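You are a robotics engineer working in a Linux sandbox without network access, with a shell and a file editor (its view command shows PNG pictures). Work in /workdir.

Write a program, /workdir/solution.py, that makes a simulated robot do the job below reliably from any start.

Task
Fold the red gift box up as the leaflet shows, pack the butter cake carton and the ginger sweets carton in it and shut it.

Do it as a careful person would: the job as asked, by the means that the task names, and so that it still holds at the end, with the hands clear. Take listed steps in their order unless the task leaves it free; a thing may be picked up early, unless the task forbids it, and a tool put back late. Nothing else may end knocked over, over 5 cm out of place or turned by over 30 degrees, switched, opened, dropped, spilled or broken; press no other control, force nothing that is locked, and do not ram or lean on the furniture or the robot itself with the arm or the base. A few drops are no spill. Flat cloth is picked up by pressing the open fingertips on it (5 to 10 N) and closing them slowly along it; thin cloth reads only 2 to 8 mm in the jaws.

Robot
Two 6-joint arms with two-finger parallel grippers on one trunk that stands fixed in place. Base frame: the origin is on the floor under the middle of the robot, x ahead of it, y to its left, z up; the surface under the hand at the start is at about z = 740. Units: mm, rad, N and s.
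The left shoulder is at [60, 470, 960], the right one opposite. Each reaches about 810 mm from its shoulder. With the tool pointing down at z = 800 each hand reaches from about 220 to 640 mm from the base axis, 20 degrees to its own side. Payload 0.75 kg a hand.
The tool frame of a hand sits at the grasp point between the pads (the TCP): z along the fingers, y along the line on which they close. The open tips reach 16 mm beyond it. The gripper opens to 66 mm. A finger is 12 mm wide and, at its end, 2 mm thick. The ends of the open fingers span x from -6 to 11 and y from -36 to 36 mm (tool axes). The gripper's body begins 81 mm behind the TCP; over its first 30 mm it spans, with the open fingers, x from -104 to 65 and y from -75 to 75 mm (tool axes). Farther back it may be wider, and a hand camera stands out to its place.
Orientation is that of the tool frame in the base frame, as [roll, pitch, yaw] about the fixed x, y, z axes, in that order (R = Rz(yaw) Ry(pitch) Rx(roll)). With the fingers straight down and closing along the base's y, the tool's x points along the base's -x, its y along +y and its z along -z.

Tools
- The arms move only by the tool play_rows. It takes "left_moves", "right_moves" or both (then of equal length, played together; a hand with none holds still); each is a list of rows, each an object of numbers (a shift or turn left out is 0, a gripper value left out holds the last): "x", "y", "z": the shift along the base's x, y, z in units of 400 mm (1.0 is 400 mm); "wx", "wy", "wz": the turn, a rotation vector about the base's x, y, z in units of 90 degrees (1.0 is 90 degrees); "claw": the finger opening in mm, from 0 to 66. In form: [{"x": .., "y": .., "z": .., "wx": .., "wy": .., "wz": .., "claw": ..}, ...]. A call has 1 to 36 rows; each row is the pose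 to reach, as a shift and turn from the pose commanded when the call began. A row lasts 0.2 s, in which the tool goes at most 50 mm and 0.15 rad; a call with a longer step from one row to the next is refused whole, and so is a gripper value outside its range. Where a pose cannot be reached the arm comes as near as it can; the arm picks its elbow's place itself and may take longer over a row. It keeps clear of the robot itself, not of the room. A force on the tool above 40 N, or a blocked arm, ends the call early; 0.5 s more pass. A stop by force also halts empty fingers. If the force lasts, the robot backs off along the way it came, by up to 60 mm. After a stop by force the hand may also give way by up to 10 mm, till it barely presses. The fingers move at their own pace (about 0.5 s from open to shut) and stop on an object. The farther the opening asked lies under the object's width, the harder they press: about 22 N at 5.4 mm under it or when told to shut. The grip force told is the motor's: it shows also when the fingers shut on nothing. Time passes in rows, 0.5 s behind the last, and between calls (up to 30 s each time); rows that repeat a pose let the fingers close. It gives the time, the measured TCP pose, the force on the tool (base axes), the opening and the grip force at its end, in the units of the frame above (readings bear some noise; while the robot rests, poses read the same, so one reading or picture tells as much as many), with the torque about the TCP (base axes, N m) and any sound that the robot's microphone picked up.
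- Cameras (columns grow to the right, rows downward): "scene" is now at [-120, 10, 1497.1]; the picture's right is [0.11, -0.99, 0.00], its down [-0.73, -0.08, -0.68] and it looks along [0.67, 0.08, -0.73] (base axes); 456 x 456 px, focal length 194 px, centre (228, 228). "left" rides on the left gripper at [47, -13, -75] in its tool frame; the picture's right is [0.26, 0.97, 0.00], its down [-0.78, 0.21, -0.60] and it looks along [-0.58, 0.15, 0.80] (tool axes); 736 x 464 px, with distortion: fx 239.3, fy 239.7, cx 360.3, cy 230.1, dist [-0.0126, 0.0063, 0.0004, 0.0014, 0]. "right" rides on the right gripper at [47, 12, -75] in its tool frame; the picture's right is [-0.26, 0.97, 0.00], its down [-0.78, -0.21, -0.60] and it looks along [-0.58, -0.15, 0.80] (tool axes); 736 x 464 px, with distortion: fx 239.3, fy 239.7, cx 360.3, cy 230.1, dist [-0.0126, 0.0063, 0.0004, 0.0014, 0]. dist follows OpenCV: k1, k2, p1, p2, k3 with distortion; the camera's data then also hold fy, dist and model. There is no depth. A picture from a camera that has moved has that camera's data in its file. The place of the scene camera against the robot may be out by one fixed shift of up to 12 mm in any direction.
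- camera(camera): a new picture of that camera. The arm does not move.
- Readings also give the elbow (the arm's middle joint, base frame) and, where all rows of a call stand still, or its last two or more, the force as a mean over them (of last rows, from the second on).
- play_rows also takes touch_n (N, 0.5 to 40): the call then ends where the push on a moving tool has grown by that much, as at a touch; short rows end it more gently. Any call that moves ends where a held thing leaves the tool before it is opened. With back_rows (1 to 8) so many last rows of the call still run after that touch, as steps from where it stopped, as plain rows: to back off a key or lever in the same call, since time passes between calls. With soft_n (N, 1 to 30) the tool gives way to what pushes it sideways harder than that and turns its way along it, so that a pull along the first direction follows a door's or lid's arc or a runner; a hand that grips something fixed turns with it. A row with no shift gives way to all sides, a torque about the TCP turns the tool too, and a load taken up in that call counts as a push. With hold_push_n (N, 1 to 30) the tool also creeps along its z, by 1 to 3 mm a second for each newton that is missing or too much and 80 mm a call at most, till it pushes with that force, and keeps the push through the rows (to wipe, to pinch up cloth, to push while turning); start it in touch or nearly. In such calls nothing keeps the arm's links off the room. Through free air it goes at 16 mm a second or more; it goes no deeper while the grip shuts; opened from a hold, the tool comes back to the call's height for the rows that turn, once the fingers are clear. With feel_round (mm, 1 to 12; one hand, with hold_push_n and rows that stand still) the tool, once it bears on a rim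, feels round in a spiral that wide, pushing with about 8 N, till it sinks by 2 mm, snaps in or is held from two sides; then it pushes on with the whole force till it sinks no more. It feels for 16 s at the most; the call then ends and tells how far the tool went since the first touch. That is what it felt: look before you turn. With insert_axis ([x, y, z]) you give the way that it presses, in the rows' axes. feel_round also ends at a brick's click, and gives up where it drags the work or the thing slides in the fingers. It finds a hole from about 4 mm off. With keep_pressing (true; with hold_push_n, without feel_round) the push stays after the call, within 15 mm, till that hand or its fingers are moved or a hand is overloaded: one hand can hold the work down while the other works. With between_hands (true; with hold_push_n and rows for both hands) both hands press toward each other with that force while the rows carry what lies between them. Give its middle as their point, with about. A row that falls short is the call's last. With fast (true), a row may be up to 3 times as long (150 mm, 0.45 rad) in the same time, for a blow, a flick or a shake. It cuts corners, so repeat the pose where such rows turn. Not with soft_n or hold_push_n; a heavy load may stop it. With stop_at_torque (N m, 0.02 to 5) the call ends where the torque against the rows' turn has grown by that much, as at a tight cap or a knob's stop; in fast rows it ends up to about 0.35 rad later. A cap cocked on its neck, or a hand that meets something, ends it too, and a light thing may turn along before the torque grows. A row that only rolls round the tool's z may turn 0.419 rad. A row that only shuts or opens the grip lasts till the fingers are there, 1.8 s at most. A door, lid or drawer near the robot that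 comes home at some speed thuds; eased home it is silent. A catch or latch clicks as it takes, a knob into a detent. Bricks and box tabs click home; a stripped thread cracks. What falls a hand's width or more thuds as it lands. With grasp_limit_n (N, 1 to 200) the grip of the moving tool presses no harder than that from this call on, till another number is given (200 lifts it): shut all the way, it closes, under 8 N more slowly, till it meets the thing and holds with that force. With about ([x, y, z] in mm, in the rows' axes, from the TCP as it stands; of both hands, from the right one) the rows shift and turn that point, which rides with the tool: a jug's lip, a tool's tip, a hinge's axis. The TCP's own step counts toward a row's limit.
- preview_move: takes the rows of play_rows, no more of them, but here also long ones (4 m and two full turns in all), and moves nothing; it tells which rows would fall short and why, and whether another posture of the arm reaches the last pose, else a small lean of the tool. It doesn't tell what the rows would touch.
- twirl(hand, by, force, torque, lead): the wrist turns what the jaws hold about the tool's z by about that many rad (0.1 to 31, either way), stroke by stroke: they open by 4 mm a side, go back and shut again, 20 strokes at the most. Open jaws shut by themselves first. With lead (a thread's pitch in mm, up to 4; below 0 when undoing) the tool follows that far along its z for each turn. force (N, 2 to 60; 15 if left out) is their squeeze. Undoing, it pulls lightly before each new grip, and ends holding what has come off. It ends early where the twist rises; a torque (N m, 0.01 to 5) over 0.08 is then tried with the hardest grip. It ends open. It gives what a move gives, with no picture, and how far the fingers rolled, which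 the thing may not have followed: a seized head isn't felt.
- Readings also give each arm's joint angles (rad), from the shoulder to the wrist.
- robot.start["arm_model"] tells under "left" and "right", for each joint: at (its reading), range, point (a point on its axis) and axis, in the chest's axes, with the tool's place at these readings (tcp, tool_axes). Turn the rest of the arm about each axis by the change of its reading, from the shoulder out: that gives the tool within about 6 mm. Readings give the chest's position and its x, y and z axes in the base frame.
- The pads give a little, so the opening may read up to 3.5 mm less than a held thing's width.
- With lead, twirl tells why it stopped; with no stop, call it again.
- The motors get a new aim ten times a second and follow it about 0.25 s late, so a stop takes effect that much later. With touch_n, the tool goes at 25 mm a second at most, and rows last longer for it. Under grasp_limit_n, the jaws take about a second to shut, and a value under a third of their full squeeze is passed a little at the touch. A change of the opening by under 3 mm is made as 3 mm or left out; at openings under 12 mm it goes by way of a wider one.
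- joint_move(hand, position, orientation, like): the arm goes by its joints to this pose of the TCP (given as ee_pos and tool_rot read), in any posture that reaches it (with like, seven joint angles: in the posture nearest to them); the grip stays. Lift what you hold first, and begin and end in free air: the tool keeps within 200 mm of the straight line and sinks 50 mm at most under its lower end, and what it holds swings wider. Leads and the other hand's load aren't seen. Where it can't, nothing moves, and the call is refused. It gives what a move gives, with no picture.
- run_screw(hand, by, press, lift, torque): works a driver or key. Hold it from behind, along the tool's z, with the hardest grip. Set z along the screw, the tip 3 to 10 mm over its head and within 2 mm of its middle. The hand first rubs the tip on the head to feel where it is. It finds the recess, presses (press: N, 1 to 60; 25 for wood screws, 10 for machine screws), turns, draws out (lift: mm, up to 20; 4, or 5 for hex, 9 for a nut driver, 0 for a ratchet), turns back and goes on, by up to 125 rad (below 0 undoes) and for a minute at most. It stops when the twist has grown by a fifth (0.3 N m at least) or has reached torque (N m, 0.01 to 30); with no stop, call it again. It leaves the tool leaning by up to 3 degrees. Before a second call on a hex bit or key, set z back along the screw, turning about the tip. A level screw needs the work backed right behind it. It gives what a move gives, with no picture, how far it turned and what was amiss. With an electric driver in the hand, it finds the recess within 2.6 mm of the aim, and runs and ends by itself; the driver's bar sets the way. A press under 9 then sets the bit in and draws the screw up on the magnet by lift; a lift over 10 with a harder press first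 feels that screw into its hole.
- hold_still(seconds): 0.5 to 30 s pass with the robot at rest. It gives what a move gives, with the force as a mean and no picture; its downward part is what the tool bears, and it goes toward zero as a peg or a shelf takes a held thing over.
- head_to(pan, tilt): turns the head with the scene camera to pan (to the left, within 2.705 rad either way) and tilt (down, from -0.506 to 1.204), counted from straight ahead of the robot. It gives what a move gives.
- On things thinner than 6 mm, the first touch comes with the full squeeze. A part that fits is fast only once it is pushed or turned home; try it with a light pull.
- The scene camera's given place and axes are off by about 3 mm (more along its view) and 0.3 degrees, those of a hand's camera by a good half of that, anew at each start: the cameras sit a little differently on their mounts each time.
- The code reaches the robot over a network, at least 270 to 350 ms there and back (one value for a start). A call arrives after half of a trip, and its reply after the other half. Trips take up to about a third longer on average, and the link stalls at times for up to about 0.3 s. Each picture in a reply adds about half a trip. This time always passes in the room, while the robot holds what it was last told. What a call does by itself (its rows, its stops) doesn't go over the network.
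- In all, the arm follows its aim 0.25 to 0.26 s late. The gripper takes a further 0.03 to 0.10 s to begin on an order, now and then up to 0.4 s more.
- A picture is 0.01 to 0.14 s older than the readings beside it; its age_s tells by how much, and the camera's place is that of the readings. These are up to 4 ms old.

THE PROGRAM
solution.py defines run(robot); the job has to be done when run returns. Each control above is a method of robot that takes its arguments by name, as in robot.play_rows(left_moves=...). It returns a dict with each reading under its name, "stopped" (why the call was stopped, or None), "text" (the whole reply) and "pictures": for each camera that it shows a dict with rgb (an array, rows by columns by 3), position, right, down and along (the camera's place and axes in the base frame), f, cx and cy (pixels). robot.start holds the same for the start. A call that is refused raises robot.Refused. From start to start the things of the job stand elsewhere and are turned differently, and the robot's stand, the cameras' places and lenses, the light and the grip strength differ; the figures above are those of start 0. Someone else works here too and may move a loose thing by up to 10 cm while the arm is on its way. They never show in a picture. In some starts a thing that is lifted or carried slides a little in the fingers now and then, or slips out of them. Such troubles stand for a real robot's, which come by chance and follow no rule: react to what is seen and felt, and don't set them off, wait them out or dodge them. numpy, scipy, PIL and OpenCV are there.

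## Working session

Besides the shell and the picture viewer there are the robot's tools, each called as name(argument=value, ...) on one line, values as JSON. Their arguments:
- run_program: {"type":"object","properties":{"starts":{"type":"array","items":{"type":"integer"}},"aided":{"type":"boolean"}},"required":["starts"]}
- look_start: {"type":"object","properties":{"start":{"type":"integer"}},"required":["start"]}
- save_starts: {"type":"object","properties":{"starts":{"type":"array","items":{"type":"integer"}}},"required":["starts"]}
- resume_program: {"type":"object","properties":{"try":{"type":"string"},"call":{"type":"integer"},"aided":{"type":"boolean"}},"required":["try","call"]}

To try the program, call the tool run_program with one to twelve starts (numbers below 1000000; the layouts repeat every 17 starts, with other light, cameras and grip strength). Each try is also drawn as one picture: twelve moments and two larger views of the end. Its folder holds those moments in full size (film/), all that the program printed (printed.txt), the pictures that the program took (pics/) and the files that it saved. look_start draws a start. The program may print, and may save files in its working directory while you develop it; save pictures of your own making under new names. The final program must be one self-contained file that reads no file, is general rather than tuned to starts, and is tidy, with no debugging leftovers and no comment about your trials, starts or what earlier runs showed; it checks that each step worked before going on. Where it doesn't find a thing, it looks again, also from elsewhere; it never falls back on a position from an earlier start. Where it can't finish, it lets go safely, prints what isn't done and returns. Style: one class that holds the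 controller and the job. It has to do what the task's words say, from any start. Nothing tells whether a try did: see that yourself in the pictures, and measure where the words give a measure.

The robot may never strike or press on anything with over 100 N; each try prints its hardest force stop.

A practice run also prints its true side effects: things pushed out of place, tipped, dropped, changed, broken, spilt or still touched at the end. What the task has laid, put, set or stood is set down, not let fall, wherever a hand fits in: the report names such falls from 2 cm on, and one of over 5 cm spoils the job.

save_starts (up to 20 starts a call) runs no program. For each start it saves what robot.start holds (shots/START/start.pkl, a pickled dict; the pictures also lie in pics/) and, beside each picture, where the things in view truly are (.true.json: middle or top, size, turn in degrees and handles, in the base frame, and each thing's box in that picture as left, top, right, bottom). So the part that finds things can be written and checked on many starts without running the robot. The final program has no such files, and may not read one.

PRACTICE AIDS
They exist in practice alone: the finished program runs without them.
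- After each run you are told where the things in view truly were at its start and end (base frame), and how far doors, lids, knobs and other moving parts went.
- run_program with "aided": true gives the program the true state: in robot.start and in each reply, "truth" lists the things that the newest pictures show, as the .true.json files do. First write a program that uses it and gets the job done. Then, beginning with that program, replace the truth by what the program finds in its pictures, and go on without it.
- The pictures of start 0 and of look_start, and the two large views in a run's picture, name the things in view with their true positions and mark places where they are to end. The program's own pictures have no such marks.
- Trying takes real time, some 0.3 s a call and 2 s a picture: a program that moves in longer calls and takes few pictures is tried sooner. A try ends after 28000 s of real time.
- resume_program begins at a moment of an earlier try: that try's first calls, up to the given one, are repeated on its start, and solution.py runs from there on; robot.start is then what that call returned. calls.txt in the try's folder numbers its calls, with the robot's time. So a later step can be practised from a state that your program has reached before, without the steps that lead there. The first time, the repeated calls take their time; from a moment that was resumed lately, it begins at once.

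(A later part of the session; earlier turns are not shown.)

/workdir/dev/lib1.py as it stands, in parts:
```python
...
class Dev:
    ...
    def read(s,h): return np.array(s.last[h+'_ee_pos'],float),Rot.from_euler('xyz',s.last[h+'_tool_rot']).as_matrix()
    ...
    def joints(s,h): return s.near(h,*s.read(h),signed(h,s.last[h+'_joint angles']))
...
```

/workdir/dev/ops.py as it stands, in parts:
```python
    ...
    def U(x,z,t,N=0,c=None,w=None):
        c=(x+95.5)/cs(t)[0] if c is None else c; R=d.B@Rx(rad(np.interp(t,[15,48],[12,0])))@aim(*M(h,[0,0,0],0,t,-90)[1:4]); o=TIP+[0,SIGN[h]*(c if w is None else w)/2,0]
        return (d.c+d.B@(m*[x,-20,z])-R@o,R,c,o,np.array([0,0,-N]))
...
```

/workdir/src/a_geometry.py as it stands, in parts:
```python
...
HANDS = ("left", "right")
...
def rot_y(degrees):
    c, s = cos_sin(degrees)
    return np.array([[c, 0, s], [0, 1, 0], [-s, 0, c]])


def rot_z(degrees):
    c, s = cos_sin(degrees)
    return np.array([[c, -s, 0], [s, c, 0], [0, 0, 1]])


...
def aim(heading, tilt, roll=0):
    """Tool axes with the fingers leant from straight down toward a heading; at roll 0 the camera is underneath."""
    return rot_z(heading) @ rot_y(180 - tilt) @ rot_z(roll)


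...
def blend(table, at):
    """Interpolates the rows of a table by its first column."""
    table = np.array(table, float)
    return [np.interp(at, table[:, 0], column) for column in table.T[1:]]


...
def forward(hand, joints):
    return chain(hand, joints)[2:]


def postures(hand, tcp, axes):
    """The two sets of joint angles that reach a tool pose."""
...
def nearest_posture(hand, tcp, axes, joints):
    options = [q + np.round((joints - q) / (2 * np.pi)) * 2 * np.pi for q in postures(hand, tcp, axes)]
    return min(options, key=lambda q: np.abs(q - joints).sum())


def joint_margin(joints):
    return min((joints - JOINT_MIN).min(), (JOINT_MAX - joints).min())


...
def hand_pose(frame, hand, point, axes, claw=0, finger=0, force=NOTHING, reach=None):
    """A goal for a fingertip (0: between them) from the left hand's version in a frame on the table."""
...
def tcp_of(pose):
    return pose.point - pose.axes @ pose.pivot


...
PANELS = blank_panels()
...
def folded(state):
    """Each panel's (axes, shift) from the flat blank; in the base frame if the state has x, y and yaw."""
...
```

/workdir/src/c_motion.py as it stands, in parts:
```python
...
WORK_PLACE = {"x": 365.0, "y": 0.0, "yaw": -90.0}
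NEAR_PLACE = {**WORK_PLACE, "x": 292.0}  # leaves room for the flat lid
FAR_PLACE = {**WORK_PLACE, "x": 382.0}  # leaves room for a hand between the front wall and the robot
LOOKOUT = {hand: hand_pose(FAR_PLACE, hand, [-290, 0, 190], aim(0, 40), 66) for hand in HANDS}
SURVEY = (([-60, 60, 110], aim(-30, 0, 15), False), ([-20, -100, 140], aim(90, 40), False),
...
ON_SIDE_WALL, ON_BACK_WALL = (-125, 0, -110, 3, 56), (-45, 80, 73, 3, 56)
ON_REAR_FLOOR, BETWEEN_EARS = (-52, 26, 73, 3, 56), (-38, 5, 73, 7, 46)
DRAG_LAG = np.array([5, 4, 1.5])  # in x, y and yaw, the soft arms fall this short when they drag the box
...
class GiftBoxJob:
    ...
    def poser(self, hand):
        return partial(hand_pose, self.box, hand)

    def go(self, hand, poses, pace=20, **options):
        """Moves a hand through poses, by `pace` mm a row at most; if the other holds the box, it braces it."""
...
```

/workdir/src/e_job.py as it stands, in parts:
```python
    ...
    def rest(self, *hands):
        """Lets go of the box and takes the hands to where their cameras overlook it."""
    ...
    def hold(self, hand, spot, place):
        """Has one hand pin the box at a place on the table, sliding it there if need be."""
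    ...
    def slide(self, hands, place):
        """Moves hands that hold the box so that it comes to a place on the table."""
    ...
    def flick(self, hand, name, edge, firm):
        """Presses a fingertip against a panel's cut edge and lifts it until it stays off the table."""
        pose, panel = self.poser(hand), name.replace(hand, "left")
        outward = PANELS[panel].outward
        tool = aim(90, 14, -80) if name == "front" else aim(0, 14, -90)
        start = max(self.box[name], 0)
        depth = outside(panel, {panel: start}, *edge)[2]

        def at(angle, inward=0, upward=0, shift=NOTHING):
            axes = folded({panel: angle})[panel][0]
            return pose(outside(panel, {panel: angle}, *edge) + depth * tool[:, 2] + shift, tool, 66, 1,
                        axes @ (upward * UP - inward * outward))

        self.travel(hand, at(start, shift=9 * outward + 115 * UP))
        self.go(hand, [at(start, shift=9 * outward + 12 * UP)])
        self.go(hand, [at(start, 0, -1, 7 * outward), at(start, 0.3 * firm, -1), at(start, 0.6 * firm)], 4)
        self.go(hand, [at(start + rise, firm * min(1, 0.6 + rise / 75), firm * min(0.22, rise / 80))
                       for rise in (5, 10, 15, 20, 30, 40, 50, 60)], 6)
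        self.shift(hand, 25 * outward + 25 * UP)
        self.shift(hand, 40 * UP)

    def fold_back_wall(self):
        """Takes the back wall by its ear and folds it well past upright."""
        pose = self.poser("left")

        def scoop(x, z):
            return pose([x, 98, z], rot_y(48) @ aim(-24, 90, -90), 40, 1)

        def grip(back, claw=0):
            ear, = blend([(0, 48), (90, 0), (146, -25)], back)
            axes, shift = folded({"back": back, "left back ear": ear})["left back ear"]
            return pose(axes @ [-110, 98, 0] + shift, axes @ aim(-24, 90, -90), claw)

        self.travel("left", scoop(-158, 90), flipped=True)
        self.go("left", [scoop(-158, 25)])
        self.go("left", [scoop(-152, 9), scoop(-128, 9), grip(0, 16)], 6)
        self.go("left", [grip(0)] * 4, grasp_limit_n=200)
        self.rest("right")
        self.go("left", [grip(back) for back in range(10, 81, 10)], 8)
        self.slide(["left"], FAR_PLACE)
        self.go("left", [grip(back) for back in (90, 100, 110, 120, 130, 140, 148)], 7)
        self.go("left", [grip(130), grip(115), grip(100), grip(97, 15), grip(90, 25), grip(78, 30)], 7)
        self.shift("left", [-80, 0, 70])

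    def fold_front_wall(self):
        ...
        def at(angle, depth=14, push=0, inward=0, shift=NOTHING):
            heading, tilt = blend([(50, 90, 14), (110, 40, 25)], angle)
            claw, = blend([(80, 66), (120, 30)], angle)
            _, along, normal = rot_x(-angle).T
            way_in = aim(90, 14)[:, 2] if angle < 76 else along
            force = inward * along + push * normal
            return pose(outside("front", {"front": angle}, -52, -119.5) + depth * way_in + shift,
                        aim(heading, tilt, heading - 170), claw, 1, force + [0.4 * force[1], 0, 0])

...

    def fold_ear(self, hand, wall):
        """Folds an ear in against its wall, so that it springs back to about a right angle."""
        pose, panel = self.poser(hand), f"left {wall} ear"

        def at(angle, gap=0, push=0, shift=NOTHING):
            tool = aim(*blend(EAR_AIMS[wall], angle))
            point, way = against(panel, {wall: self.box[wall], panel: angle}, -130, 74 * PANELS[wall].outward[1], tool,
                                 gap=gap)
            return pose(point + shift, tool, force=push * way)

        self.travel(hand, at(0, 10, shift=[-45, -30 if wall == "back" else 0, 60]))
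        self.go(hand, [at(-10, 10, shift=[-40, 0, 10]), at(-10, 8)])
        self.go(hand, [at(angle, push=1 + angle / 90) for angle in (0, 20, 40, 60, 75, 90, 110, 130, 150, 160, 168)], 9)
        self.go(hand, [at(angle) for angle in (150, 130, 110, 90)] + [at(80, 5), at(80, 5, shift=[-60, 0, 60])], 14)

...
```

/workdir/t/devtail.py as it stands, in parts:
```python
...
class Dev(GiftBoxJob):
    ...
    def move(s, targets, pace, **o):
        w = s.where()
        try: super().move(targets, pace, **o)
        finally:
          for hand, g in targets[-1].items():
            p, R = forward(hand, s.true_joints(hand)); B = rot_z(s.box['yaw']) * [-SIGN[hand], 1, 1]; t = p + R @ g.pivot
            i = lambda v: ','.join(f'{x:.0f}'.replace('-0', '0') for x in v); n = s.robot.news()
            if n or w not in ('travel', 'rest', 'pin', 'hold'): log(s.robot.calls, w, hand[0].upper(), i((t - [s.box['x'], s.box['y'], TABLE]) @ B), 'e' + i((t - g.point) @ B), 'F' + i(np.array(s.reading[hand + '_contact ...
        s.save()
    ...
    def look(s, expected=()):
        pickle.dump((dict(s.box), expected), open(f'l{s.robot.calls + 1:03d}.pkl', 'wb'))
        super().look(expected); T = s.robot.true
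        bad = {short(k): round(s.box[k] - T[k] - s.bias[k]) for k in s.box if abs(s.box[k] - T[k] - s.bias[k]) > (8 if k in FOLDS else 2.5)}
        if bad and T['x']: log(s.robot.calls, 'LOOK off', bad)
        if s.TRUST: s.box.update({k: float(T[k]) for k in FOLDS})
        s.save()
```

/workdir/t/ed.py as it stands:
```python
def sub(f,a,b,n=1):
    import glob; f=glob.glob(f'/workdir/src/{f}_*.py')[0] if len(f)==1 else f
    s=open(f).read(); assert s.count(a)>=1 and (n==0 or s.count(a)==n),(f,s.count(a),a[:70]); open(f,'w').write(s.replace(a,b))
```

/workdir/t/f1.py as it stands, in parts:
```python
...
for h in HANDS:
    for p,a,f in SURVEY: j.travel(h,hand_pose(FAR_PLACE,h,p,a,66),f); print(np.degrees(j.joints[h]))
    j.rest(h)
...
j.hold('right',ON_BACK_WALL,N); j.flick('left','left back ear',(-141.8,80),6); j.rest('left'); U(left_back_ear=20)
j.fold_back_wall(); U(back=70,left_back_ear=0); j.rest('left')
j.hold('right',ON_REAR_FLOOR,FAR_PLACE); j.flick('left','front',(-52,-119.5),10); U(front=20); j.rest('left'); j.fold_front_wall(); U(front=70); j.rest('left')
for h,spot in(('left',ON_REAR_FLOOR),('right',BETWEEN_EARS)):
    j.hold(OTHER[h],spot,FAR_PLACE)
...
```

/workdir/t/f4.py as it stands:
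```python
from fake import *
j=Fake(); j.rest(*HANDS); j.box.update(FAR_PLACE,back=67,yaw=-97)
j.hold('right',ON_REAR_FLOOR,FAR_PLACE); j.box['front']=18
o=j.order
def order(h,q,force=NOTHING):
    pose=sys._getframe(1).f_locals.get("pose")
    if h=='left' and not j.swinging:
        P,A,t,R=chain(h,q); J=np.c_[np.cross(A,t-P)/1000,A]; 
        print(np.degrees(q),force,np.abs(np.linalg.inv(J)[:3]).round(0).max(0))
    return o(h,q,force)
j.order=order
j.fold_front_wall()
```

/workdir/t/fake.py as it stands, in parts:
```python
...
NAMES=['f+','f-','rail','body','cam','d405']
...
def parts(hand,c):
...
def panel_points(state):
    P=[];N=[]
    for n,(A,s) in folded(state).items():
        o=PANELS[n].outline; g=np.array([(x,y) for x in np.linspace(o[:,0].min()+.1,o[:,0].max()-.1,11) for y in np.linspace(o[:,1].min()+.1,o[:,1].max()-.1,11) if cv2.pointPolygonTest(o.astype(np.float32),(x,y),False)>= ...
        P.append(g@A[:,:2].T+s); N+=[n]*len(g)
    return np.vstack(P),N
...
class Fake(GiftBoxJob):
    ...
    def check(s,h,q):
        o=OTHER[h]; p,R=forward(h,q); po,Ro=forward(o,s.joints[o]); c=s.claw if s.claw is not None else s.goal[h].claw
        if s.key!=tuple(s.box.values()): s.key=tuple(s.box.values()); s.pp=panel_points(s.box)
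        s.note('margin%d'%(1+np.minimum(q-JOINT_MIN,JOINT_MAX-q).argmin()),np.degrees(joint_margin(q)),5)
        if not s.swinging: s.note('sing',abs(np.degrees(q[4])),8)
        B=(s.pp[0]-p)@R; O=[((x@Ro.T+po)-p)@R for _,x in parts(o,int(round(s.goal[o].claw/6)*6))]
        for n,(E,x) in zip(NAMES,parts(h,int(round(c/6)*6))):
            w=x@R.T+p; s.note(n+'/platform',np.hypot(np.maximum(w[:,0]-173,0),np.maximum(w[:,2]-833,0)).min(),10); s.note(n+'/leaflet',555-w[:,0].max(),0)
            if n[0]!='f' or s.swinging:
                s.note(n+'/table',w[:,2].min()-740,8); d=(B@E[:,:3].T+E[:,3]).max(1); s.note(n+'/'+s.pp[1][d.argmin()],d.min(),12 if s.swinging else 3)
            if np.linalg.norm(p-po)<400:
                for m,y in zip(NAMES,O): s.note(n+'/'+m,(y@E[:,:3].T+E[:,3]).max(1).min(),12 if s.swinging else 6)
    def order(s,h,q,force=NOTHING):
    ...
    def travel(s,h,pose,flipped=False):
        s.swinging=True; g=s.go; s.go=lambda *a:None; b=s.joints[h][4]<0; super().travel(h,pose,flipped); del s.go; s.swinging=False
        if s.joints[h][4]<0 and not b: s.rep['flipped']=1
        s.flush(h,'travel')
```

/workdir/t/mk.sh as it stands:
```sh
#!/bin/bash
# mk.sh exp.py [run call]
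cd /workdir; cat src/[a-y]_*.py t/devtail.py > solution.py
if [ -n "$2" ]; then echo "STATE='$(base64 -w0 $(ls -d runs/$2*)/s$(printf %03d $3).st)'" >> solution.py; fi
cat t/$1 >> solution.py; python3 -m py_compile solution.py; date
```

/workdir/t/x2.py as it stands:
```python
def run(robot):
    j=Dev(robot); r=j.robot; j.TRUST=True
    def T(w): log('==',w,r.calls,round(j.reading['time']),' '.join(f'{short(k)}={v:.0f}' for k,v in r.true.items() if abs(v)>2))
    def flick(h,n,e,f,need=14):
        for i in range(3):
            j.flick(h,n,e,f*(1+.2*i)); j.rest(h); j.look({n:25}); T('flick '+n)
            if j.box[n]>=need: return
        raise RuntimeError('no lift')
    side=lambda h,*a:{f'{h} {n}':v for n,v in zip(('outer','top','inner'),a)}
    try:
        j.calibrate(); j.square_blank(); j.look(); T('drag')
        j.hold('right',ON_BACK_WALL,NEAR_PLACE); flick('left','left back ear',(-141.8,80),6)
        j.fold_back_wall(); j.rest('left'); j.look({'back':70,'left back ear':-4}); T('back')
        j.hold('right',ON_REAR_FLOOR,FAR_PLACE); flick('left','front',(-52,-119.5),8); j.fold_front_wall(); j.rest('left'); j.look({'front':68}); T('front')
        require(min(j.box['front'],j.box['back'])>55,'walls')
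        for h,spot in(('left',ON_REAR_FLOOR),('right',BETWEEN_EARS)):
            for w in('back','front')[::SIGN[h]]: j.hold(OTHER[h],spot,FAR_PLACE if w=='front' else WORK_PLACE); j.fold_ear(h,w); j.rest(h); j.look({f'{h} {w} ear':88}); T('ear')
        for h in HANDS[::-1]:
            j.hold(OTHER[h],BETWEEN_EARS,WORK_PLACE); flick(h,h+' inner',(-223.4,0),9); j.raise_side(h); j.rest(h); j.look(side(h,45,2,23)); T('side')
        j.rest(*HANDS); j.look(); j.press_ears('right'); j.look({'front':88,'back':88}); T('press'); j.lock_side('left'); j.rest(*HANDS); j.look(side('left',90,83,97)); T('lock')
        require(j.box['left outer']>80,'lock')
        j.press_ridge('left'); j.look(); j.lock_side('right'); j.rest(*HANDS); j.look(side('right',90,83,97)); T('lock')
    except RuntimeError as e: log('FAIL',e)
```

```bash
cd /workdir/t; python3 - <<'E'
from ed import sub
sub('fake.py',"12 if s.swinging else 6)","20 if s.swinging else 16)")
sub('e','heading, tilt = blend([(50, 90, 14), (110, 40, 25)], angle)','heading, tilt = blend([(50, 90, 14), (110, 25, 33)], angle)')
sub('e','{"front": angle}, -52, -119.5) + depth','{"front": angle}, -62, -119.5) + depth')
sub('e','tool = aim(90, 14, -80) if name == "front" else aim(0, 14, -90)','tool = aim(90 if name == "front" else 0, 14, -90)')
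sub('e','grip(100), grip(97, 15), grip(90, 25), grip(78, 30)]','grip(100), grip(90), grip(80), grip(78, 15), grip(75, 30)]')
E
sed -i 's/yaw=-97/yaw=float(sys.argv[1])/; s/^j.hold(.right.,ON_REAR_FLOOR,FAR_PLACE);/j.hold("right",ON_REAR_FLOOR,FAR_PLACE); j.flick("left","front",(-45,-119.5),10);/' f4.py; for y in -86 -90 -97 -105; do echo yaw $y; python3 f4.py $y | grep -v "^\[" | sed 's/cam.lid=3//' | grep = ; done; python3 f4.py -95 | tail -40 | awk 'NR%4==0'
```

```text
yaw -86
flick +14 l  go margin6=1 rail/rail=16
flick +15 l  go margin6=0 rail/rail=14
flick +16 l  go margin6=2 rail/rail=14 f-/rail=14 rail/f-=15
flick +18 l  go shift f-/rail=15 rail/f-=15
fold_front_wall +17 l  go rail/rail=14
fold_front_wall +18 l  go rail/rail=11 f-/rail=13
yaw -90
flick +14 l  go margin6=5 rail/rail=16
flick +15 l  go margin6=5 rail/rail=14
flick +16 l  go rail/rail=14 f-/rail=14 rail/f-=15
flick +18 l  go shift f-/rail=15 rail/f-=15
fold_front_wall +17 l  go rail/rail=14
fold_front_wall +18 l  go rail/rail=11 f-/rail=13
yaw -97
flick +14 l  go rail/rail=16
flick +15 l  go rail/rail=14
flick +16 l  go rail/rail=14 f-/rail=14 rail/f-=15
flick +18 l  go shift f-/rail=15 rail/f-=15
fold_front_wall +17 l  go rail/rail=14
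fold_front_wall +18 l  go rail/rail=11 f-/rail=13
yaw -105
flick +14 l  go rail/rail=16
flick +15 l  go rail/rail=14
flick +16 l  go rail/rail=14 f-/rail=14 rail/f-=15
flick +18 l  go shift f-/rail=15 rail/f-=15
fold_front_wall +17 l  go rail/rail=14
fold_front_wall +18 l  go rail/rail=11 f-/rail=13
[ -62.   33.   95.   17.   44. -149.] [ 3. -1.  1.] [2. 2. 4. 1. 2. 3.]
[ -60.   30.  100.   19.   34. -149.] [ 3. -2.  1.] [2. 2. 4. 1. 2. 3.]
[ -55.   27.  106.    9.   20. -138.] [ 4. -2.  0.] [2. 2. 4. 3. 3. 5.]
[-49.  28. 109. -39.  16. -88.] [ 5. -2. -2.] [2. 2. 3. 6. 2. 7.]
[-46.  31. 106. -48.  17. -79.] [ 4. -2. -4.] [2. 2. 3. 6. 2. 7.]
[-46.  32. 106. -49.  17. -77.] [ 3. -1. -4.] [2. 2. 3. 6. 2. 7.]
[ -50.   28.  108.  -26.   15. -101.] [0. 0. 0.] [2. 2. 3. 5. 2. 6.]
[ -58.   29.  102.   17.   30. -147.] [0. 0. 0.] [2. 2. 4. 2. 2. 4.]
[ -60.   28.  100.   19.   36. -149.] [0. 0. 0.] [2. 2. 4. 1. 2. 3.]
[ -60.   23.   97.   16.   44. -145.] [0. 0. 0.] [2. 2. 4. 1. 3. 3.]
```

```bash
cd /workdir/t; python3 - <<'E'
from ed import sub
sub('e','(110, 25, 33)], angle)','(110, 50, 22)], angle)')
sub('e','{"front": angle}, -62, -119.5) + depth','{"front": angle}, -52, -119.5) + depth')
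E
cat > f5.py <<'E'
from fake import *
from scipy.optimize import differential_evolution as de
j=Fake(); j.rest(*HANDS); j.box.update(FAR_PLACE,back=67,yaw=-92); C=[]; j.flush=lambda *a:None
def tobox(w): return (w-[j.box['x'],j.box['y'],740])@rot_z(j.box['yaw'])
def check(h,q):
    p,R=forward(h,q); c=j.claw if j.claw is not None else j.goal[h].claw
    for E,x in parts(h,int(round(c/6)*6)): C.append(tobox(x@R.T+p))
j.check=check
j.flick('left','front',(-52,-119.5),10); j.box['front']=18; j.fold_front_wall(); j.box['front']=70
for w in('front','back'): j.fold_ear('left',w)
W=np.unique((np.vstack(C)/5).round()*5,axis=0); W=W[W[:,0]>-90]
B=[panel_points({'back':b,'front':F,'left front ear':e*(F==70),'left back ear':e})[0] for b in(62,76) for F in(0,70,90,110,130,146) for e in(0,90,120,145,168)]
B=np.unique((np.vstack(B)/3).round()*3,axis=0); B=B[B[:,2]>7]; print(len(W),len(B))
def ev(v,show=0):
    x,y,hd,t,r=v; p=hand_pose(j.box,'right',[x,y,3],aim(hd,t,r)); c=tcp_of(p); out={}
    for nm,X in(('W',W),('B',B)):
        L=(X@rot_z(j.box['yaw']).T+[j.box['x'],0,740]-c)@p.axes
        for n,(E,_) in zip(NAMES,parts('right',0)): out[nm+n]=(L@E[:,:3].T+E[:,3]).max(1).min()*(1 if nm=='B' else .45)
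    q=postures('right',c,p.axes)[0]; out['m']=np.degrees(joint_margin(q)); out['s']=np.degrees(q[4])*.6
    if show: print(np.round(v),{k:round(a) for k,a in out.items() if a<18},np.degrees(q))
    return -min(out.values())
ev((-52,26,73,3,180),1)
for x in(-40,-20,0,15):
    r=de(lambda v:ev([x,*v]),[(10,45),(-60,120),(0,55),(90,270)],maxiter=25,popsize=10,seed=1,polish=False); ev([x,*r.x],1)
E
time python3 f5.py
```

```text
25970 3664
[-52  26  73   3 180] {'Wf-': 16, 'Wrail': 2, 'Wbody': 12, 'Wd405': 16, 'Bf+': 10, 'Bf-': 6, 'Brail': 13, 'Bcam': -5} [  51.   51.   69.   -2.   58. -143.]
[-40.  37.  51.  19. 165.] {'Wrail': 4, 'Wbody': 14, 'Bf+': 9, 'Bf-': 4, 'Brail': 12, 'Bcam': 4, 'Bd405': 17} [  52.   45.   84.   -9.   34. -142.]
[-20.  39.  38.  27. 137.] {'Wf-': 15, 'Wrail': 2, 'Wbody': 12, 'Wd405': 15, 'Bf+': 3, 'Bf-': 4, 'Brail': 7, 'Bcam': 3, 'Bd405': 3, 's': 12} [  52.   44.   88.   -2.   21. -133.]
[  0.  28.  37.  21. 208.] {'Wf+': 15, 'Wf-': 8, 'Wrail': 4, 'Wbody': 4, 'Wcam': 2, 'Bf-': 2, 'Brail': 2, 'Bd405': 13} [ 54.  48.  78.  -2.  33. 156.]
[ 15.  27.  31.  22. 201.] {'Wf+': 11, 'Wf-': 5, 'Wrail': -1, 'Wbody': 0, 'Wcam': -1, 'Wd405': 18, 'Bf-': -2, 'Brail': -1, 'Bd405': 12} [ 54.  49.  75.   3.  34. 153.]
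real	1m6.587s
user	2m10.570s
sys	0m0.128s
```

```bash
cd /workdir/t; cat > f3.py <<'E'
from fake import *
import itertools
P=parts('left',0)
for bx,h,e0 in itertools.product((382,395),(20,24),(35,48,65)):
    box={**WORK_PLACE,'x':bx}; q=None; out=[]
    for F in (0,10,15,20,25,30,40,60,80,100,120,148):
        ear,=blend([(0,e0),(90,0),(146,-25)],F)
        A,s=folded({'front':F,'left front ear':ear})['left front ear']
        p=hand_pose(box,'left',A@[-110,-98,0]+s,A@aim(h,90,90),0)
        q=postures('left',tcp_of(p),p.axes)[1] if q is None else nearest_posture('left',tcp_of(p),p.axes,q)
        c=999
        for n,(E,x) in list(zip(NAMES,P))[2:]:
            w=x@p.axes.T+tcp_of(p)
            for k,d in (('p',np.maximum(w[:,0]-173,w[:,2]-833).min()),('t',w[:,2].min()-740)):
                if d<c: c=d; what=f'{n[0]}{k}'
        out.append(f'{F}:{c:.0f}{what}/m{np.degrees(joint_margin(q)):.0f}/s{np.degrees(q[4]):.0f}')
    print(bx,h,e0,*out)
E
python3 f3.py
```

```text
382 20 35 0:-43dp/m34/s-53 10:-27dp/m35/s-51 15:-20dp/m35/s-51 20:-9dp/m35/s-52 25:0dp/m35/s-52 30:8rt/m35/s-53 40:10rt/m34/s-56 60:9ct/m32/s-61 80:8ct/m30/s-63 100:12ct/m30/s-63 120:22ct/m31/s-58 148:13rt/m31/s-52
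382 20 48 0:-35dp/m41/s-30 10:-18dp/m42/s-31 15:-7dp/m42/s-33 20:3dp/m41/s-36 25:12dp/m40/s-39 30:20dp/m39/s-42 40:23rt/m37/s-48 60:13ct/m33/s-58 80:9ct/m30/s-63 100:12ct/m30/s-63 120:22ct/m31/s-58 148:13rt/m31/s-52
382 20 65 0:-23dp/m-2/s-8 10:0dp/m46/s8 15:11dp/m33/s14 20:19dp/m28/s20 25:27dp/m24/s26 30:34dp/m21/s32 40:40rt/m16/s42 60:19ct/m5/s56 80:9ct/m-9/s63 100:12ct/m-29/s63 120:22ct/m-55/s58 148:13rt/m-98/s52
382 24 35 0:-49dp/m33/s-55 10:-33dp/m35/s-52 15:-25dp/m36/s-51 20:-13dp/m36/s-51 25:-2dp/m36/s-51 30:7dp/m36/s-51 40:14rt/m36/s-52 60:15ct/m34/s-56 80:15ct/m33/s-58 100:19ct/m32/s-58 120:29ct/m32/s-54 148:16rt/m30/s-52
382 24 48 0:-41dp/m41/s-33 10:-24dp/m42/s-32 15:-12dp/m42/s-33 20:-1dp/m42/s-34 25:9dp/m41/s-37 30:18dp/m41/s-39 40:27rt/m39/s-44 60:20ct/m35/s-53 80:16ct/m33/s-58 100:19ct/m32/s-58 120:29ct/m32/s-54 148:16rt/m30/s-52
382 24 65 0:-33dp/m-3/s-13 10:-7dp/m46/s-7 15:4dp/m46/s-11 20:14dp/m46/s-16 25:22dp/m45/s-22 30:29dp/m44/s-27 40:44rt/m41/s-37 60:26ct/m36/s-51 80:16ct/m33/s-58 100:19ct/m32/s-58 120:29ct/m32/s-54 148:16rt/m30/s-52
395 20 35 0:-35dp/m34/s-52 10:-19dp/m35/s-50 15:-11dp/m35/s-50 20:-3dp/m35/s-51 25:5dp/m35/s-51 30:8rt/m35/s-52 40:10rt/m34/s-55 60:9ct/m31/s-60 80:8ct/m30/s-63 100:12ct/m29/s-62 120:22ct/m30/s-58 148:13rt/m30/s-52
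395 20 48 0:-27dp/m41/s-29 10:-11dp/m41/s-31 15:-3dp/m41/s-33 20:4dp/m40/s-36 25:15dp/m40/s-39 30:24dp/m39/s-42 40:23rt/m36/s-48 60:13ct/m32/s-58 80:9ct/m30/s-63 100:12ct/m29/s-62 120:22ct/m30/s-58 148:13rt/m30/s-52
395 20 65 0:-20dp/m1/s-6 10:0dp/m37/s8 15:11dp/m29/s15 20:20dp/m25/s21 25:29dp/m22/s27 30:36dp/m19/s32 40:40rt/m14/s42 60:19ct/m3/s56 80:9ct/m-11/s63 100:12ct/m-31/s62 120:22ct/m-57/s58 148:13rt/m-101/s52
395 24 35 0:-42dp/m33/s-54 10:-24dp/m35/s-51 15:-16dp/m36/s-50 20:-8dp/m36/s-50 25:0dp/m36/s-50 30:10rt/m36/s-50 40:14rt/m35/s-52 60:15ct/m34/s-55 80:15ct/m32/s-58 100:19ct/m32/s-57 120:29ct/m32/s-54 148:16rt/m29/s-53
395 24 48 0:-33dp/m40/s-32 10:-17dp/m41/s-31 15:-9dp/m41/s-32 20:0dp/m41/s-34 25:11dp/m41/s-36 30:20dp/m40/s-39 40:27rt/m38/s-44 60:20ct/m35/s-53 80:16ct/m32/s-58 100:19ct/m32/s-57 120:29ct/m32/s-54 148:16rt/m29/s-53
395 24 65 0:-25dp/m-4/s-12 10:-7dp/m-89/s6 15:4dp/m-56/s11 20:15dp/m-44/s17 25:24dp/m-38/s22 30:33dp/m-33/s28 40:44rt/m-26/s37 60:26ct/m-12/s51 80:16ct/m4/s58 100:19ct/m25/s57 120:29ct/m32/s54 148:16rt/m29/s53
```

```bash
cd /workdir/t; python3 - <<'E'
from ed import sub
import re
s=open('../src/e_job.py').read()
a=s.index('    def fold_back_wall'); b=s.index('    def fold_ear')
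open('../dev/old_front.txt','w').write(s[a:b])
s=s[:a]+'''    def fold_wall(self, wall, place):
        """Takes the front or back wall by its lifted ear, brings the box to a place and folds the wall past upright."""
        pose, ear, side = self.poser("left"), f"left {wall} ear", PANELS[wall].outward[1]

        def grip(angle, claw=0):
            axes, shift = folded({wall: angle, ear: blend([(0, 48), (90, 0), (146, -25)], angle)[0]})[ear]
            return pose(axes @ [-110, 98 * side, 0] + shift, axes @ aim(-24 * side, 90, -90 * side), claw)

        def scoop(x, z):
            return pose([x, 98 * side, z], rot_y(48) @ aim(-24 * side, 90, -90 * side), 40, -side * -1)

        self.travel("left", scoop(-158, 90), flipped=True)
        self.go("left", [scoop(-158, 25)])
        self.go("left", [scoop(-152, 9), scoop(-128, 9), grip(0, 16)], 6)
        self.go("left", [grip(0)] * 4, grasp_limit_n=200)
        self.rest("right")
        self.go("left", [grip(angle) for angle in range(10, 81, 10)], 8)
        self.slide(["left"], place)
        self.go("left", [grip(angle) for angle in (90, 100, 110, 120, 130, 140, 148)], 7)
        self.go("left", [grip(130), grip(115), grip(100), grip(90), grip(80), grip(78, 15), grip(75, 30)], 7)
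        self.shift("left", [-80, 0, 70])

'''.replace('-side * -1','side')+s[b:]
open('../src/e_job.py','w').write(s)
sub('e','''        outward = PANELS[panel].outward
        tool = aim(90 if name == "front" else 0, 14, -90)
''','''        outward, tool = PANELS[panel].outward, aim(0, 14, -90)
''')
E
cat > f4.py <<'E'
from fake import *
for yaw in(-104,-108,-112):
  for spot in((-45,-80,73,3,56),):
    print('#',yaw,spot)
    j=Fake(); j.rest(*HANDS); j.box.update(NEAR_PLACE); S={**FAR_PLACE,'yaw':yaw}
    j.fold_wall('back',S); j.box['back']=70; j.rest('left')
    j.hold('right',spot,S); j.flick('left','left front ear',(-141.8,-80),6); j.rest('left'); j.fold_wall('front',FAR_PLACE); j.box['front']=70; j.rest('left')
E
python3 f4.py
```

```text
# -104 (-45, -80, 73, 3, 56)
fold_wall +11 l travel margin6=4 d405/leaflet=-1 flipped=1
fold_wall +12 l  go d405/leaflet=-1
fold_wall +13 l  go d405/leaflet=-1
fold_wall +14 l  go d405/leaflet=-1
fold_wall +17 l  slide rail/leaflet=-21 body/leaflet=-12
fold_wall +18 l  go rail/leaflet=-15 body/leaflet=-4
fold_wall +19 l  go rail/leaflet=-17 body/leaflet=-3
fold_wall +20 l  go shift rail/leaflet=-36 body/leaflet=-23 d405/leaflet=-8 f+/leaflet=0
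<module> +5 l travel rest f+/leaflet=0 rail/leaflet=-36 body/leaflet=-23 d405/leaflet=-8
flick +15 l  go rail/f-=13 f-/rail=15
flick +17 l  go shift f-/rail=15 rail/f-=13
fold_wall +11 l travel flipped=1
fold_wall +12 l  go d405/platform=7
fold_wall +13 l  go d405/platform=0
fold_wall +14 l  go d405/platform=0
fold_wall +16 l  go d405/platform=0
# -108 (-45, -80, 73, 3, 56)
fold_wall +11 l travel margin6=4 d405/leaflet=-1 flipped=1
fold_wall +12 l  go d405/leaflet=-1
fold_wall +13 l  go d405/leaflet=-1
fold_wall +14 l  go d405/leaflet=-1
fold_wall +17 l  slide rail/leaflet=-32 body/leaflet=-31
fold_wall +18 l  go rail/leaflet=-26 body/leaflet=-24
fold_wall +19 l  go body/leaflet=-23 rail/leaflet=-28 d405/leaflet=0
fold_wall +20 l  go shift rail/leaflet=-53 body/leaflet=-48 d405/leaflet=-25 f+/leaflet=-15
<module> +5 l travel rest f+/leaflet=-15 rail/leaflet=-53 body/leaflet=-48 d405/leaflet=-25
flick +15 l  go rail/f-=13 f-/rail=15
flick +17 l  go shift f-/rail=15 rail/f-=13
fold_wall +11 l travel flipped=1
fold_wall +13 l  go d405/platform=7
fold_wall +14 l  go d405/platform=7
# -112 (-45, -80, 73, 3, 56)
fold_wall +11 l travel margin6=4 d405/leaflet=-1 flipped=1
fold_wall +12 l  go d405/leaflet=-1
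fold_wall +13 l  go d405/leaflet=-1
fold_wall +14 l  go d405/leaflet=-1
fold_wall +17 l  slide rail/leaflet=-42 body/leaflet=-49 d405/leaflet=-9
fold_wall +18 l  go rail/leaflet=-38 body/leaflet=-45 d405/leaflet=-1
fold_wall +19 l  go body/leaflet=-42 rail/leaflet=-38 d405/leaflet=-11
fold_wall +20 l  go shift rail/leaflet=-68 body/leaflet=-72 d405/leaflet=-41 f+/leaflet=-30
<module> +5 l travel rest f+/leaflet=-30 rail/leaflet=-68 body/leaflet=-72 d405/leaflet=-41
flick +15 l  go rail/f-=13 f-/rail=15
flick +17 l  go shift f-/rail=15 rail/f-=13
fold_wall +11 l travel flipped=1
```

```bash
cd /workdir/t; python3 - <<'E'
from ed import sub
sub('c','''LOOKOUT =''','''TURNED_PLACE = {**WORK_PLACE, "x": 338.0, "yaw": -110.0}  # turns the left front ear away from the robot
LOOKOUT =''')
sub('c','ON_REAR_FLOOR, BETWEEN_EARS = (-52, 26, 73, 3, 56)','ON_FRONT_FLOOR, BETWEEN_EARS = (-55, -42, 73, 3, 56)')
sub('e','self.shift("left", [-80, 0, 70])','self.shift("left", [-70, -15 * side, 70])')
sub('x2.py',"j.fold_back_wall()","j.fold_wall('back',TURNED_PLACE)")
sub('x2.py',"j.hold('right',ON_REAR_FLOOR,FAR_PLACE); flick('left','front',(-52,-119.5),8); j.fold_front_wall(); j.rest('left'); j.look({'front':68})","j.hold('right',ON_FRONT_FLOOR,{'x':390+3.2*max(j.box['yaw']+110,0),'y':0}); flick('left','left front ear',(-141.8,-80),6); j.fold_wall('front',FAR_PLACE); j.rest('left'); j.look({'front':70,'left front ear':0})")
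sub('x2.py',"ON_REAR_FLOOR","BETWEEN_EARS")
sub('f1.py',"j.fold_back_wall()","j.fold_wall('back',TURNED_PLACE)")
sub('f1.py',"j.hold('right',ON_REAR_FLOOR,FAR_PLACE); j.flick('left','front',(-52,-119.5),10); U(front=20); j.rest('left'); j.fold_front_wall()","j.hold('right',ON_FRONT_FLOOR,{'x':390,'y':0}); j.flick('left','left front ear',(-141.8,-80),6); j.rest('left'); j.fold_wall('front',FAR_PLACE)")
sub('f1.py',"ON_REAR_FLOOR","BETWEEN_EARS")
sub('f1.py',"; print(np.degrees(j.joints[h]))","")
sub('fake.py',"20 if s.swinging else 16)","14 if s.swinging else 12)")
sub('devtail.py',"for hand, g in targets[-1].items():","for hand, g in list(targets[-1].items())[:1 + (w == 'slide')]:")
E
python3 f1.py | cut -c1-150; ./mk.sh x2.py
```

```text
fold_wall +11 l travel margin6=4 d405/leaflet=-4 flipped=1
fold_wall +12 l  go d405/leaflet=-4
fold_wall +13 l  go d405/leaflet=-4
fold_wall +14 l  go d405/leaflet=-4
fold_wall +11 l travel flipped=1
fold_ear +11 l  go rail/leaflet=-11
fold_ear +12 l  go rail/leaflet=-1 rail/left wing=2
fold_ear +11 l  go rail/platform=9
fold_ear +12 l  go d405/body=6 body/d405=7
fold_ear +11 r  go rail/leaflet=-11
fold_ear +12 r  go rail/leaflet=-1 rail/right wing=2
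fold_ear +11 r  go rail/platform=9
fold_ear +12 r  go d405/body=6 body/d405=7
lock_side +18 l  go rail/right wing=-3
lock_side +19 l  go rail/right wing=-3
lock_side +20 l  go rail/right wing=-3 rail/left inner=-10 cam/left inner=1
lock_side +21 l  go rail/left inner=-10 cam/left inner=-12 rail/right wing=-3
lock_side +22 l  go cam/left inner=-9 rail/right wing=-3
lock_side +25 l  go rail/right wing=-3
lock_side +27 l  go rail/right wing=-3 rail/left inner=2 d405/lid=-1 d405/left wing=0 body/d405=6 d405/body=7
lock_side +29 l  go body/d405=7 d405/lid=0 rail/right wing=-3 d405/body=7
lock_side +32 l  go body/d405=9 d405/lid=-1 rail/right wing=-3 d405/body=8 rail/left inner=1 d405/left wing=1
lock_side +35 l  go rail/left inner=1 d405/left wing=1 rail/right wing=-3
lock_side +36 l  go rail/left inner=3 d405/lid=-1 rail/right wing=-3
lock_side +32 l  go d405/lid=-1 rail/right wing=-3 body/d405=11 d405/body=10 rail/left inner=1 d405/left wing=1
lock_side +35 l  go rail/left inner=1 d405/left wing=1 rail/right wing=-3
lock_side +36 l  go rail/left inner=3 d405/lid=-1 rail/right wing=-3
lock_side +32 l  go d405/lid=-1 rail/right wing=-3 body/d405=11 d405/body=10 rail/left inner=1 d405/left wing=1
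lock_side +35 l  go rail/left inner=1 d405/left wing=1 rail/right wing=-3
lock_side +36 l  go rail/left inner=3 d405/lid=-1 rail/right wing=-3
lock_side +37 l  go d405/lid=1 rail/right wing=-3 d405/left wing=2 d405/tuck=1
<module> +14 r  go shift rest rail/right wing=-3 rail/lid=-1 rail/tuck=1
<module> +14 r travel rest rail/tuck=5
lock_side +20 r  go rail/right inner=-10 cam/right inner=1
lock_side +21 r  go rail/right inner=-10 cam/right inner=-12
lock_side +22 r  go cam/right inner=-9
lock_side +27 r  go rail/right inner=2 d405/lid=-1 d405/right wing=0
lock_side +29 r  go d405/lid=0
lock_side +32 r  go d405/lid=-1 rail/right inner=1 d405/right wing=1
lock_side +35 r  go rail/right inner=1 d405/right wing=1
lock_side +36 r  go rail/right inner=3 d405/lid=-1
lock_side +32 r  go d405/lid=-1 rail/right inner=1 d405/right wing=1
lock_side +35 r  go rail/right inner=1 d405/right wing=1
lock_side +36 r  go rail/right inner=3 d405/lid=-1
lock_side +32 r  go d405/lid=-1 rail/right inner=1 d405/right wing=1
lock_side +35 r  go rail/right inner=1 d405/right wing=1
lock_side +36 r  go rail/right inner=3 d405/lid=-1
lock_side +37 r  go d405/lid=1 d405/right wing=2 d405/tuck=1
826.3999999999994
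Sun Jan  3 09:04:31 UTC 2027
```

run_program(starts=[0,1,14], aided=true)

```text
start 0: the program ran to its end; ended at 397 s after 219 calls; force stops 1, the hardest at 46 N; side effects: month box is still touched; picture: runs/069_start0/film.png
truly, at the start (base frame, mm): red gift box middle [357.0, -31.0, 741.0], turned -112.0 degrees; butter cake carton middle [430.0, 350.0, 750.0], turned -140.0 degrees; red gift box inside top [361.0, -33.0, 743.0], turned -112.0 degrees; ginger sweets carton middle [431.0, -326.0, 749.0], turned 28.0 degrees; red gift box left front ear middle [319.0, 108.0, 741.0], turned to -0.0 degrees (shut 90.0, open 0.0); red gift box left outer wall middle [403.0, 85.0, 741.0], turned to -0.0 degrees (shut 90.0, open 0.0); red gift box left wall top middle [416.0, 118.0, 741.0], turned to 0.0 degrees (shut 90.0, open 0.0); red gift box left inner wall middle [428.0, 149.0, 741.0], turned to 0.0 degrees (shut 90.0, open 0.0); red gift box front wall middle [275.0, 1.0, 741.0], turned to 0.0 degrees (shut 90.0, open 0.0); red gift box right outer wall middle [311.0, -147.0, 741.0], turned to -0.0 degrees (shut 90.0, open 0.0); red gift box right wall top middle [298.0, -180.0, 741.0], turned to 0.0 degrees (shut 90.0, open 0.0); red gift box right back ear middle [395.0, -170.0, 741.0], turned to 0.0 degrees (shut 90.0, open 0.0); red gift box right inner wall middle [285.0, -212.0, 741.0], turned to 0.0 degrees (shut 90.0, open 0.0); red gift box left back ear middle [480.0, 44.0, 741.0], turned to 0.0 degrees (shut 90.0, open 0.0); red gift box right front ear middle [234.0, -106.0, 741.0], turned to -0.0 degrees (shut 90.0, open 0.0); red gift box back wall middle [439.0, -64.0, 741.0], turned to -0.0 degrees (shut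 90.0, open 0.0)
truly, at the end (base frame, mm): red gift box middle [373.0, -5.0, 741.0], turned -89.0 degrees; butter cake carton middle [430.0, 350.0, 750.0], turned -140.0 degrees; red gift box inside top [377.0, -5.0, 743.0], turned -89.0 degrees; ginger sweets carton middle [431.0, -326.0, 749.0], turned 28.0 degrees; red gift box right back ear middle [449.0, -118.0, 766.0], turned to -1.1 degrees (shut 90.0, open 0.0); red gift box left front ear middle [320.0, 83.0, 780.0], turned to 90.3 degrees (shut 90.0, open 0.0); red gift box left back ear middle [423.0, 88.0, 780.0], turned to 86.4 degrees (shut 90.0, open 0.0); red gift box front wall middle [300.0, -7.0, 768.0], turned to 59.0 degrees (shut 90.0, open 0.0); red gift box back wall middle [447.0, -3.0, 768.0], turned to 56.1 degrees (shut 90.0, open 0.0); red gift box left outer wall middle [369.0, 120.0, 742.0], turned to 0.2 degrees (shut 90.0, open 0.0); red gift box right lid wing middle [498.0, -107.0, 840.0], turned to 0.1 degrees (shut 90.0, open 0.0); red gift box right wall top middle [377.0, -165.0, 742.0], turned to 0.2 degrees (shut 90.0, open 0.0); red gift box left wall top middle [369.0, 155.0, 742.0], turned to 0.3 degrees (shut 90.0, open 0.0); red gift box right inner wall middle [377.0, -199.0, 742.0], turned to -0.1 degrees (shut 90.0, open 0.0); red gift box right outer wall middle [376.0, -130.0, 742.0], turned to 0.0 degrees (shut 90.0, open 0.0); red gift box lid middle [495.0, -2.0, 839.0], turned to -0.1 degrees (shut 90.0, open 0.0)
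truly, parts that move: red gift box left front ear turns from 90 (shut) to 0 (open) degrees: -0 at the start, -22.1 to 172 on the way, 90.3 at the end; red gift box left outer wall turns from 90 (shut) to 0 (open) degrees: -0 at the start, -0 to 0.7 on the way, 0.2 at the end; red gift box left wall top turns from 90 (shut) to 0 (open) degrees: 0 at the start, 0 to 0.4 on the way, 0.3 at the end; red gift box left inner wall turns from 90 (shut) to 0 (open) degrees: 0 at the start, 0 to 0 on the way, -0 at the end; red gift box front wall turns from 90 (shut) to 0 (open) degrees: 0 at the start, 0 to 141.4 on the way, 59 at the end; red gift box right outer wall turns from 90 (shut) to 0 (open) degrees: -0 at the start, -0 to 0.2 on the way, 0 at the end; red gift box right wall top turns from 90 (shut) to 0 (open) degrees: 0 at the start, 0 to 0.4 on the way, 0.2 at the end; red gift box right back ear turns from 90 (shut) to 0 (open) degrees: 0 at the start, -6.6 to 0.1 on the way, -1.1 at the end

start 1: the program ran to its end; ended at 365 s after 202 calls; force stops 1, the hardest at 40 N; side effects: month box is still touched; picture: runs/069_start1/film.png
truly, at the start (base frame, mm): red gift box middle [352.0, 19.0, 741.0], turned -60.0 degrees; butter cake carton middle [434.0, 337.0, 750.0], turned -26.0 degrees; red gift box inside top [355.0, 21.0, 743.0], turned -60.0 degrees; ginger sweets carton middle [429.0, -320.0, 749.0], turned 123.0 degrees; red gift box right front ear middle [335.0, -124.0, 741.0], turned to -0.0 degrees (shut 90.0, open 0.0); red gift box right outer wall middle [415.0, -89.0, 741.0], turned to -0.0 degrees (shut 90.0, open 0.0); red gift box right wall top middle [432.0, -119.0, 741.0], turned to 0.0 degrees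 (shut 90.0, open 0.0); red gift box front wall middle [276.0, -25.0, 741.0], turned to 0.0 degrees (shut 90.0, open 0.0); red gift box right inner wall middle [450.0, -148.0, 741.0], turned to 0.0 degrees (shut 90.0, open 0.0); red gift box left outer wall middle [289.0, 127.0, 741.0], turned to -0.0 degrees (shut 90.0, open 0.0); red gift box left back ear middle [369.0, 162.0, 741.0], turned to 0.0 degrees (shut 90.0, open 0.0); red gift box left wall top middle [271.0, 157.0, 741.0], turned to 0.0 degrees (shut 90.0, open 0.0); red gift box left inner wall middle [254.0, 187.0, 741.0], turned to 0.0 degrees (shut 90.0, open 0.0); red gift box right back ear middle [485.0, -36.0, 741.0], turned to 0.0 degrees (shut 90.0, open 0.0); red gift box back wall middle [428.0, 64.0, 741.0], turned to -0.0 degrees (shut 90.0, open 0.0); red gift box left front ear middle [219.0, 75.0, 741.0], turned to -0.0 degrees (shut 90.0, open 0.0)
truly, at the end (base frame, mm): red gift box middle [365.0, -2.0, 741.0], turned -89.0 degrees; butter cake carton middle [434.0, 337.0, 750.0], turned -26.0 degrees; red gift box inside top [369.0, -2.0, 743.0], turned -89.0 degrees; ginger sweets carton middle [429.0, -320.0, 749.0], turned 123.0 degrees; red gift box left back ear middle [433.0, 114.0, 769.0], turned to 3.5 degrees (shut 90.0, open 0.0); red gift box back wall middle [437.0, -1.0, 769.0], turned to 61.5 degrees (shut 90.0, open 0.0); red gift box right outer wall middle [367.0, -127.0, 742.0], turned to 0.0 degrees (shut 90.0, open 0.0); red gift box front wall middle [293.0, -3.0, 768.0], turned to 59.5 degrees (shut 90.0, open 0.0); red gift box left lid wing middle [477.0, 105.0, 845.0], turned to 0.0 degrees (shut 90.0, open 0.0); red gift box right back ear middle [438.0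, -116.0, 768.0], turned to -1.1 degrees (shut 90.0, open 0.0); red gift box right front ear middle [295.0, -118.0, 767.0], turned to -1.2 degrees (shut 90.0, open 0.0); red gift box left wall top middle [363.0, 158.0, 742.0], turned to 0.4 degrees (shut 90.0, open 0.0); red gift box left outer wall middle [363.0, 123.0, 742.0], turned to 0.2 degrees (shut 90.0, open 0.0); red gift box left inner wall middle [362.0, 192.0, 742.0], turned to -0.0 degrees (shut 90.0, open 0.0); red gift box right wall top middle [368.0, -162.0, 742.0], turned to 0.4 degrees (shut 90.0, open 0.0); red gift box left front ear middle [314.0, 87.0, 780.0], turned to 90.2 degrees (shut 90.0, open 0.0)
truly, parts that move: red gift box right front ear turns from 90 (shut) to 0 (open) degrees: -0 at the start, -7.6 to -0 on the way, -1.2 at the end; red gift box right outer wall turns from 90 (shut) to 0 (open) degrees: -0 at the start, -0 to 0.1 on the way, 0 at the end; red gift box right wall top turns from 90 (shut) to 0 (open) degrees: 0 at the start, 0 to 0.4 on the way, 0.4 at the end; red gift box front wall turns from 90 (shut) to 0 (open) degrees: 0 at the start, 0 to 142.1 on the way, 59.5 at the end; red gift box right inner wall turns from 90 (shut) to 0 (open) degrees: 0 at the start, -0.1 to 0.4 on the way, 0.3 at the end; red gift box left outer wall turns from 90 (shut) to 0 (open) degrees: -0 at the start, -0 to 0.8 on the way, 0.2 at the end; red gift box left back ear turns from 90 (shut) to 0 (open) degrees: 0 at the start, -22.5 to 59 on the way, 3.5 at the end; red gift box left wall top turns from 90 (shut) to 0 (open) degrees: 0 at the start, 0 to 0.4 on the way, 0.4 at the end

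start 14: the program ran to its end; ended at 395 s after 219 calls; force stops 1, the hardest at 43 N; side effects: month box is still touched; picture: runs/069_start14/film.png
truly, at the start (base frame, mm): red gift box middle [326.0, -22.0, 741.0], turned -64.0 degrees; butter cake carton middle [391.0, 305.0, 750.0], turned 162.0 degrees; red gift box inside top [329.0, -20.0, 743.0], turned -64.0 degrees; ginger sweets carton middle [339.0, -379.0, 749.0], turned 154.0 degrees; red gift box left back ear middle [352.0, 120.0, 741.0], turned to 0.0 degrees (shut 90.0, open 0.0); red gift box left outer wall middle [270.0, 90.0, 741.0], turned to -0.0 degrees (shut 90.0, open 0.0); red gift box left wall top middle [255.0, 122.0, 741.0], turned to 0.0 degrees (shut 90.0, open 0.0); red gift box left inner wall middle [240.0, 152.0, 741.0], turned to 0.0 degrees (shut 90.0, open 0.0); red gift box left lid wing middle [436.0, 150.0, 741.0], turned to 0.0 degrees (shut 90.0, open 0.0); red gift box back wall middle [405.0, 18.0, 741.0], turned to -0.0 degrees (shut 90.0, open 0.0); red gift box left front ear middle [197.0, 43.0, 741.0], turned to -0.0 degrees (shut 90.0, open 0.0); red gift box lid middle [482.0, 56.0, 741.0], turned to -0.0 degrees (shut 90.0, open 0.0); red gift box front wall middle [247.0, -61.0, 741.0], turned to 0.0 degrees (shut 90.0, open 0.0); red gift box tuck flap middle [556.0, 93.0, 741.0], turned to -0.0 degrees (shut 90.0, open 0.0); red gift box right back ear middle [454.0, -86.0, 741.0], turned to 0.0 degrees (shut 90.0, open 0.0); red gift box right front ear middle [299.0, -163.0, 741.0], turned to -0.0 degrees (shut 90.0, open 0.0)
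truly, at the end (base frame, mm): red gift box middle [368.0, -4.0, 741.0], turned -88.0 degrees; butter cake carton middle [391.0, 305.0, 750.0], turned 162.0 degrees; red gift box inside top [372.0, -4.0, 743.0], turned -88.0 degrees; ginger sweets carton middle [339.0, -379.0, 749.0], turned 154.0 degrees; red gift box right back ear middle [446.0, -117.0, 766.0], turned to -1.1 degrees (shut 90.0, open 0.0); red gift box left front ear middle [317.0, 85.0, 780.0], turned to 89.6 degrees (shut 90.0, open 0.0); red gift box left back ear middle [419.0, 89.0, 781.0], turned to 86.3 degrees (shut 90.0, open 0.0); red gift box front wall middle [297.0, -6.0, 769.0], turned to 61.8 degrees (shut 90.0, open 0.0); red gift box back wall middle [443.0, -2.0, 767.0], turned to 54.5 degrees (shut 90.0, open 0.0); red gift box left outer wall middle [365.0, 121.0, 742.0], turned to 0.2 degrees (shut 90.0, open 0.0); red gift box right wall top middle [373.0, -163.0, 742.0], turned to -0.0 degrees (shut 90.0, open 0.0); red gift box right lid wing middle [496.0, -105.0, 838.0], turned to 0.1 degrees (shut 90.0, open 0.0); red gift box right inner wall middle [374.0, -198.0, 742.0], turned to -0.1 degrees (shut 90.0, open 0.0); red gift box right outer wall middle [372.0, -129.0, 742.0], turned to 0.0 degrees (shut 90.0, open 0.0); red gift box left wall top middle [364.0, 156.0, 742.0], turned to 0.4 degrees (shut 90.0, open 0.0); red gift box lid middle [493.0, 0.0, 837.0], turned to -0.2 degrees (shut 90.0, open 0.0)
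truly, parts that move: red gift box left back ear turns from 90 (shut) to 0 (open) degrees: 0 at the start, -22.7 to 166.3 on the way, 86.3 at the end; red gift box left outer wall turns from 90 (shut) to 0 (open) degrees: -0 at the start, -0 to 0.6 on the way, 0.2 at the end; red gift box left wall top turns from 90 (shut) to 0 (open) degrees: 0 at the start, 0 to 0.4 on the way, 0.4 at the end; red gift box left inner wall turns from 90 (shut) to 0 (open) degrees: 0 at the start, 0 to 0.1 on the way, 0.1 at the end; red gift box left lid wing turns from 90 (shut) to 0 (open) degrees: 0 at the start, 0 to 0.1 on the way, 0.1 at the end; red gift box back wall turns from 90 (shut) to 0 (open) degrees: -0 at the start, -0 to 141.8 on the way, 54.5 at the end; red gift box left front ear turns from 90 (shut) to 0 (open) degrees: -0 at the start, -22.8 to 172 on the way, 89.6 at the end; red gift box lid turns from 90 (shut) to 0 (open) degrees: -0 at the start, -0.2 to -0 on the way, -0.2 at the end
```

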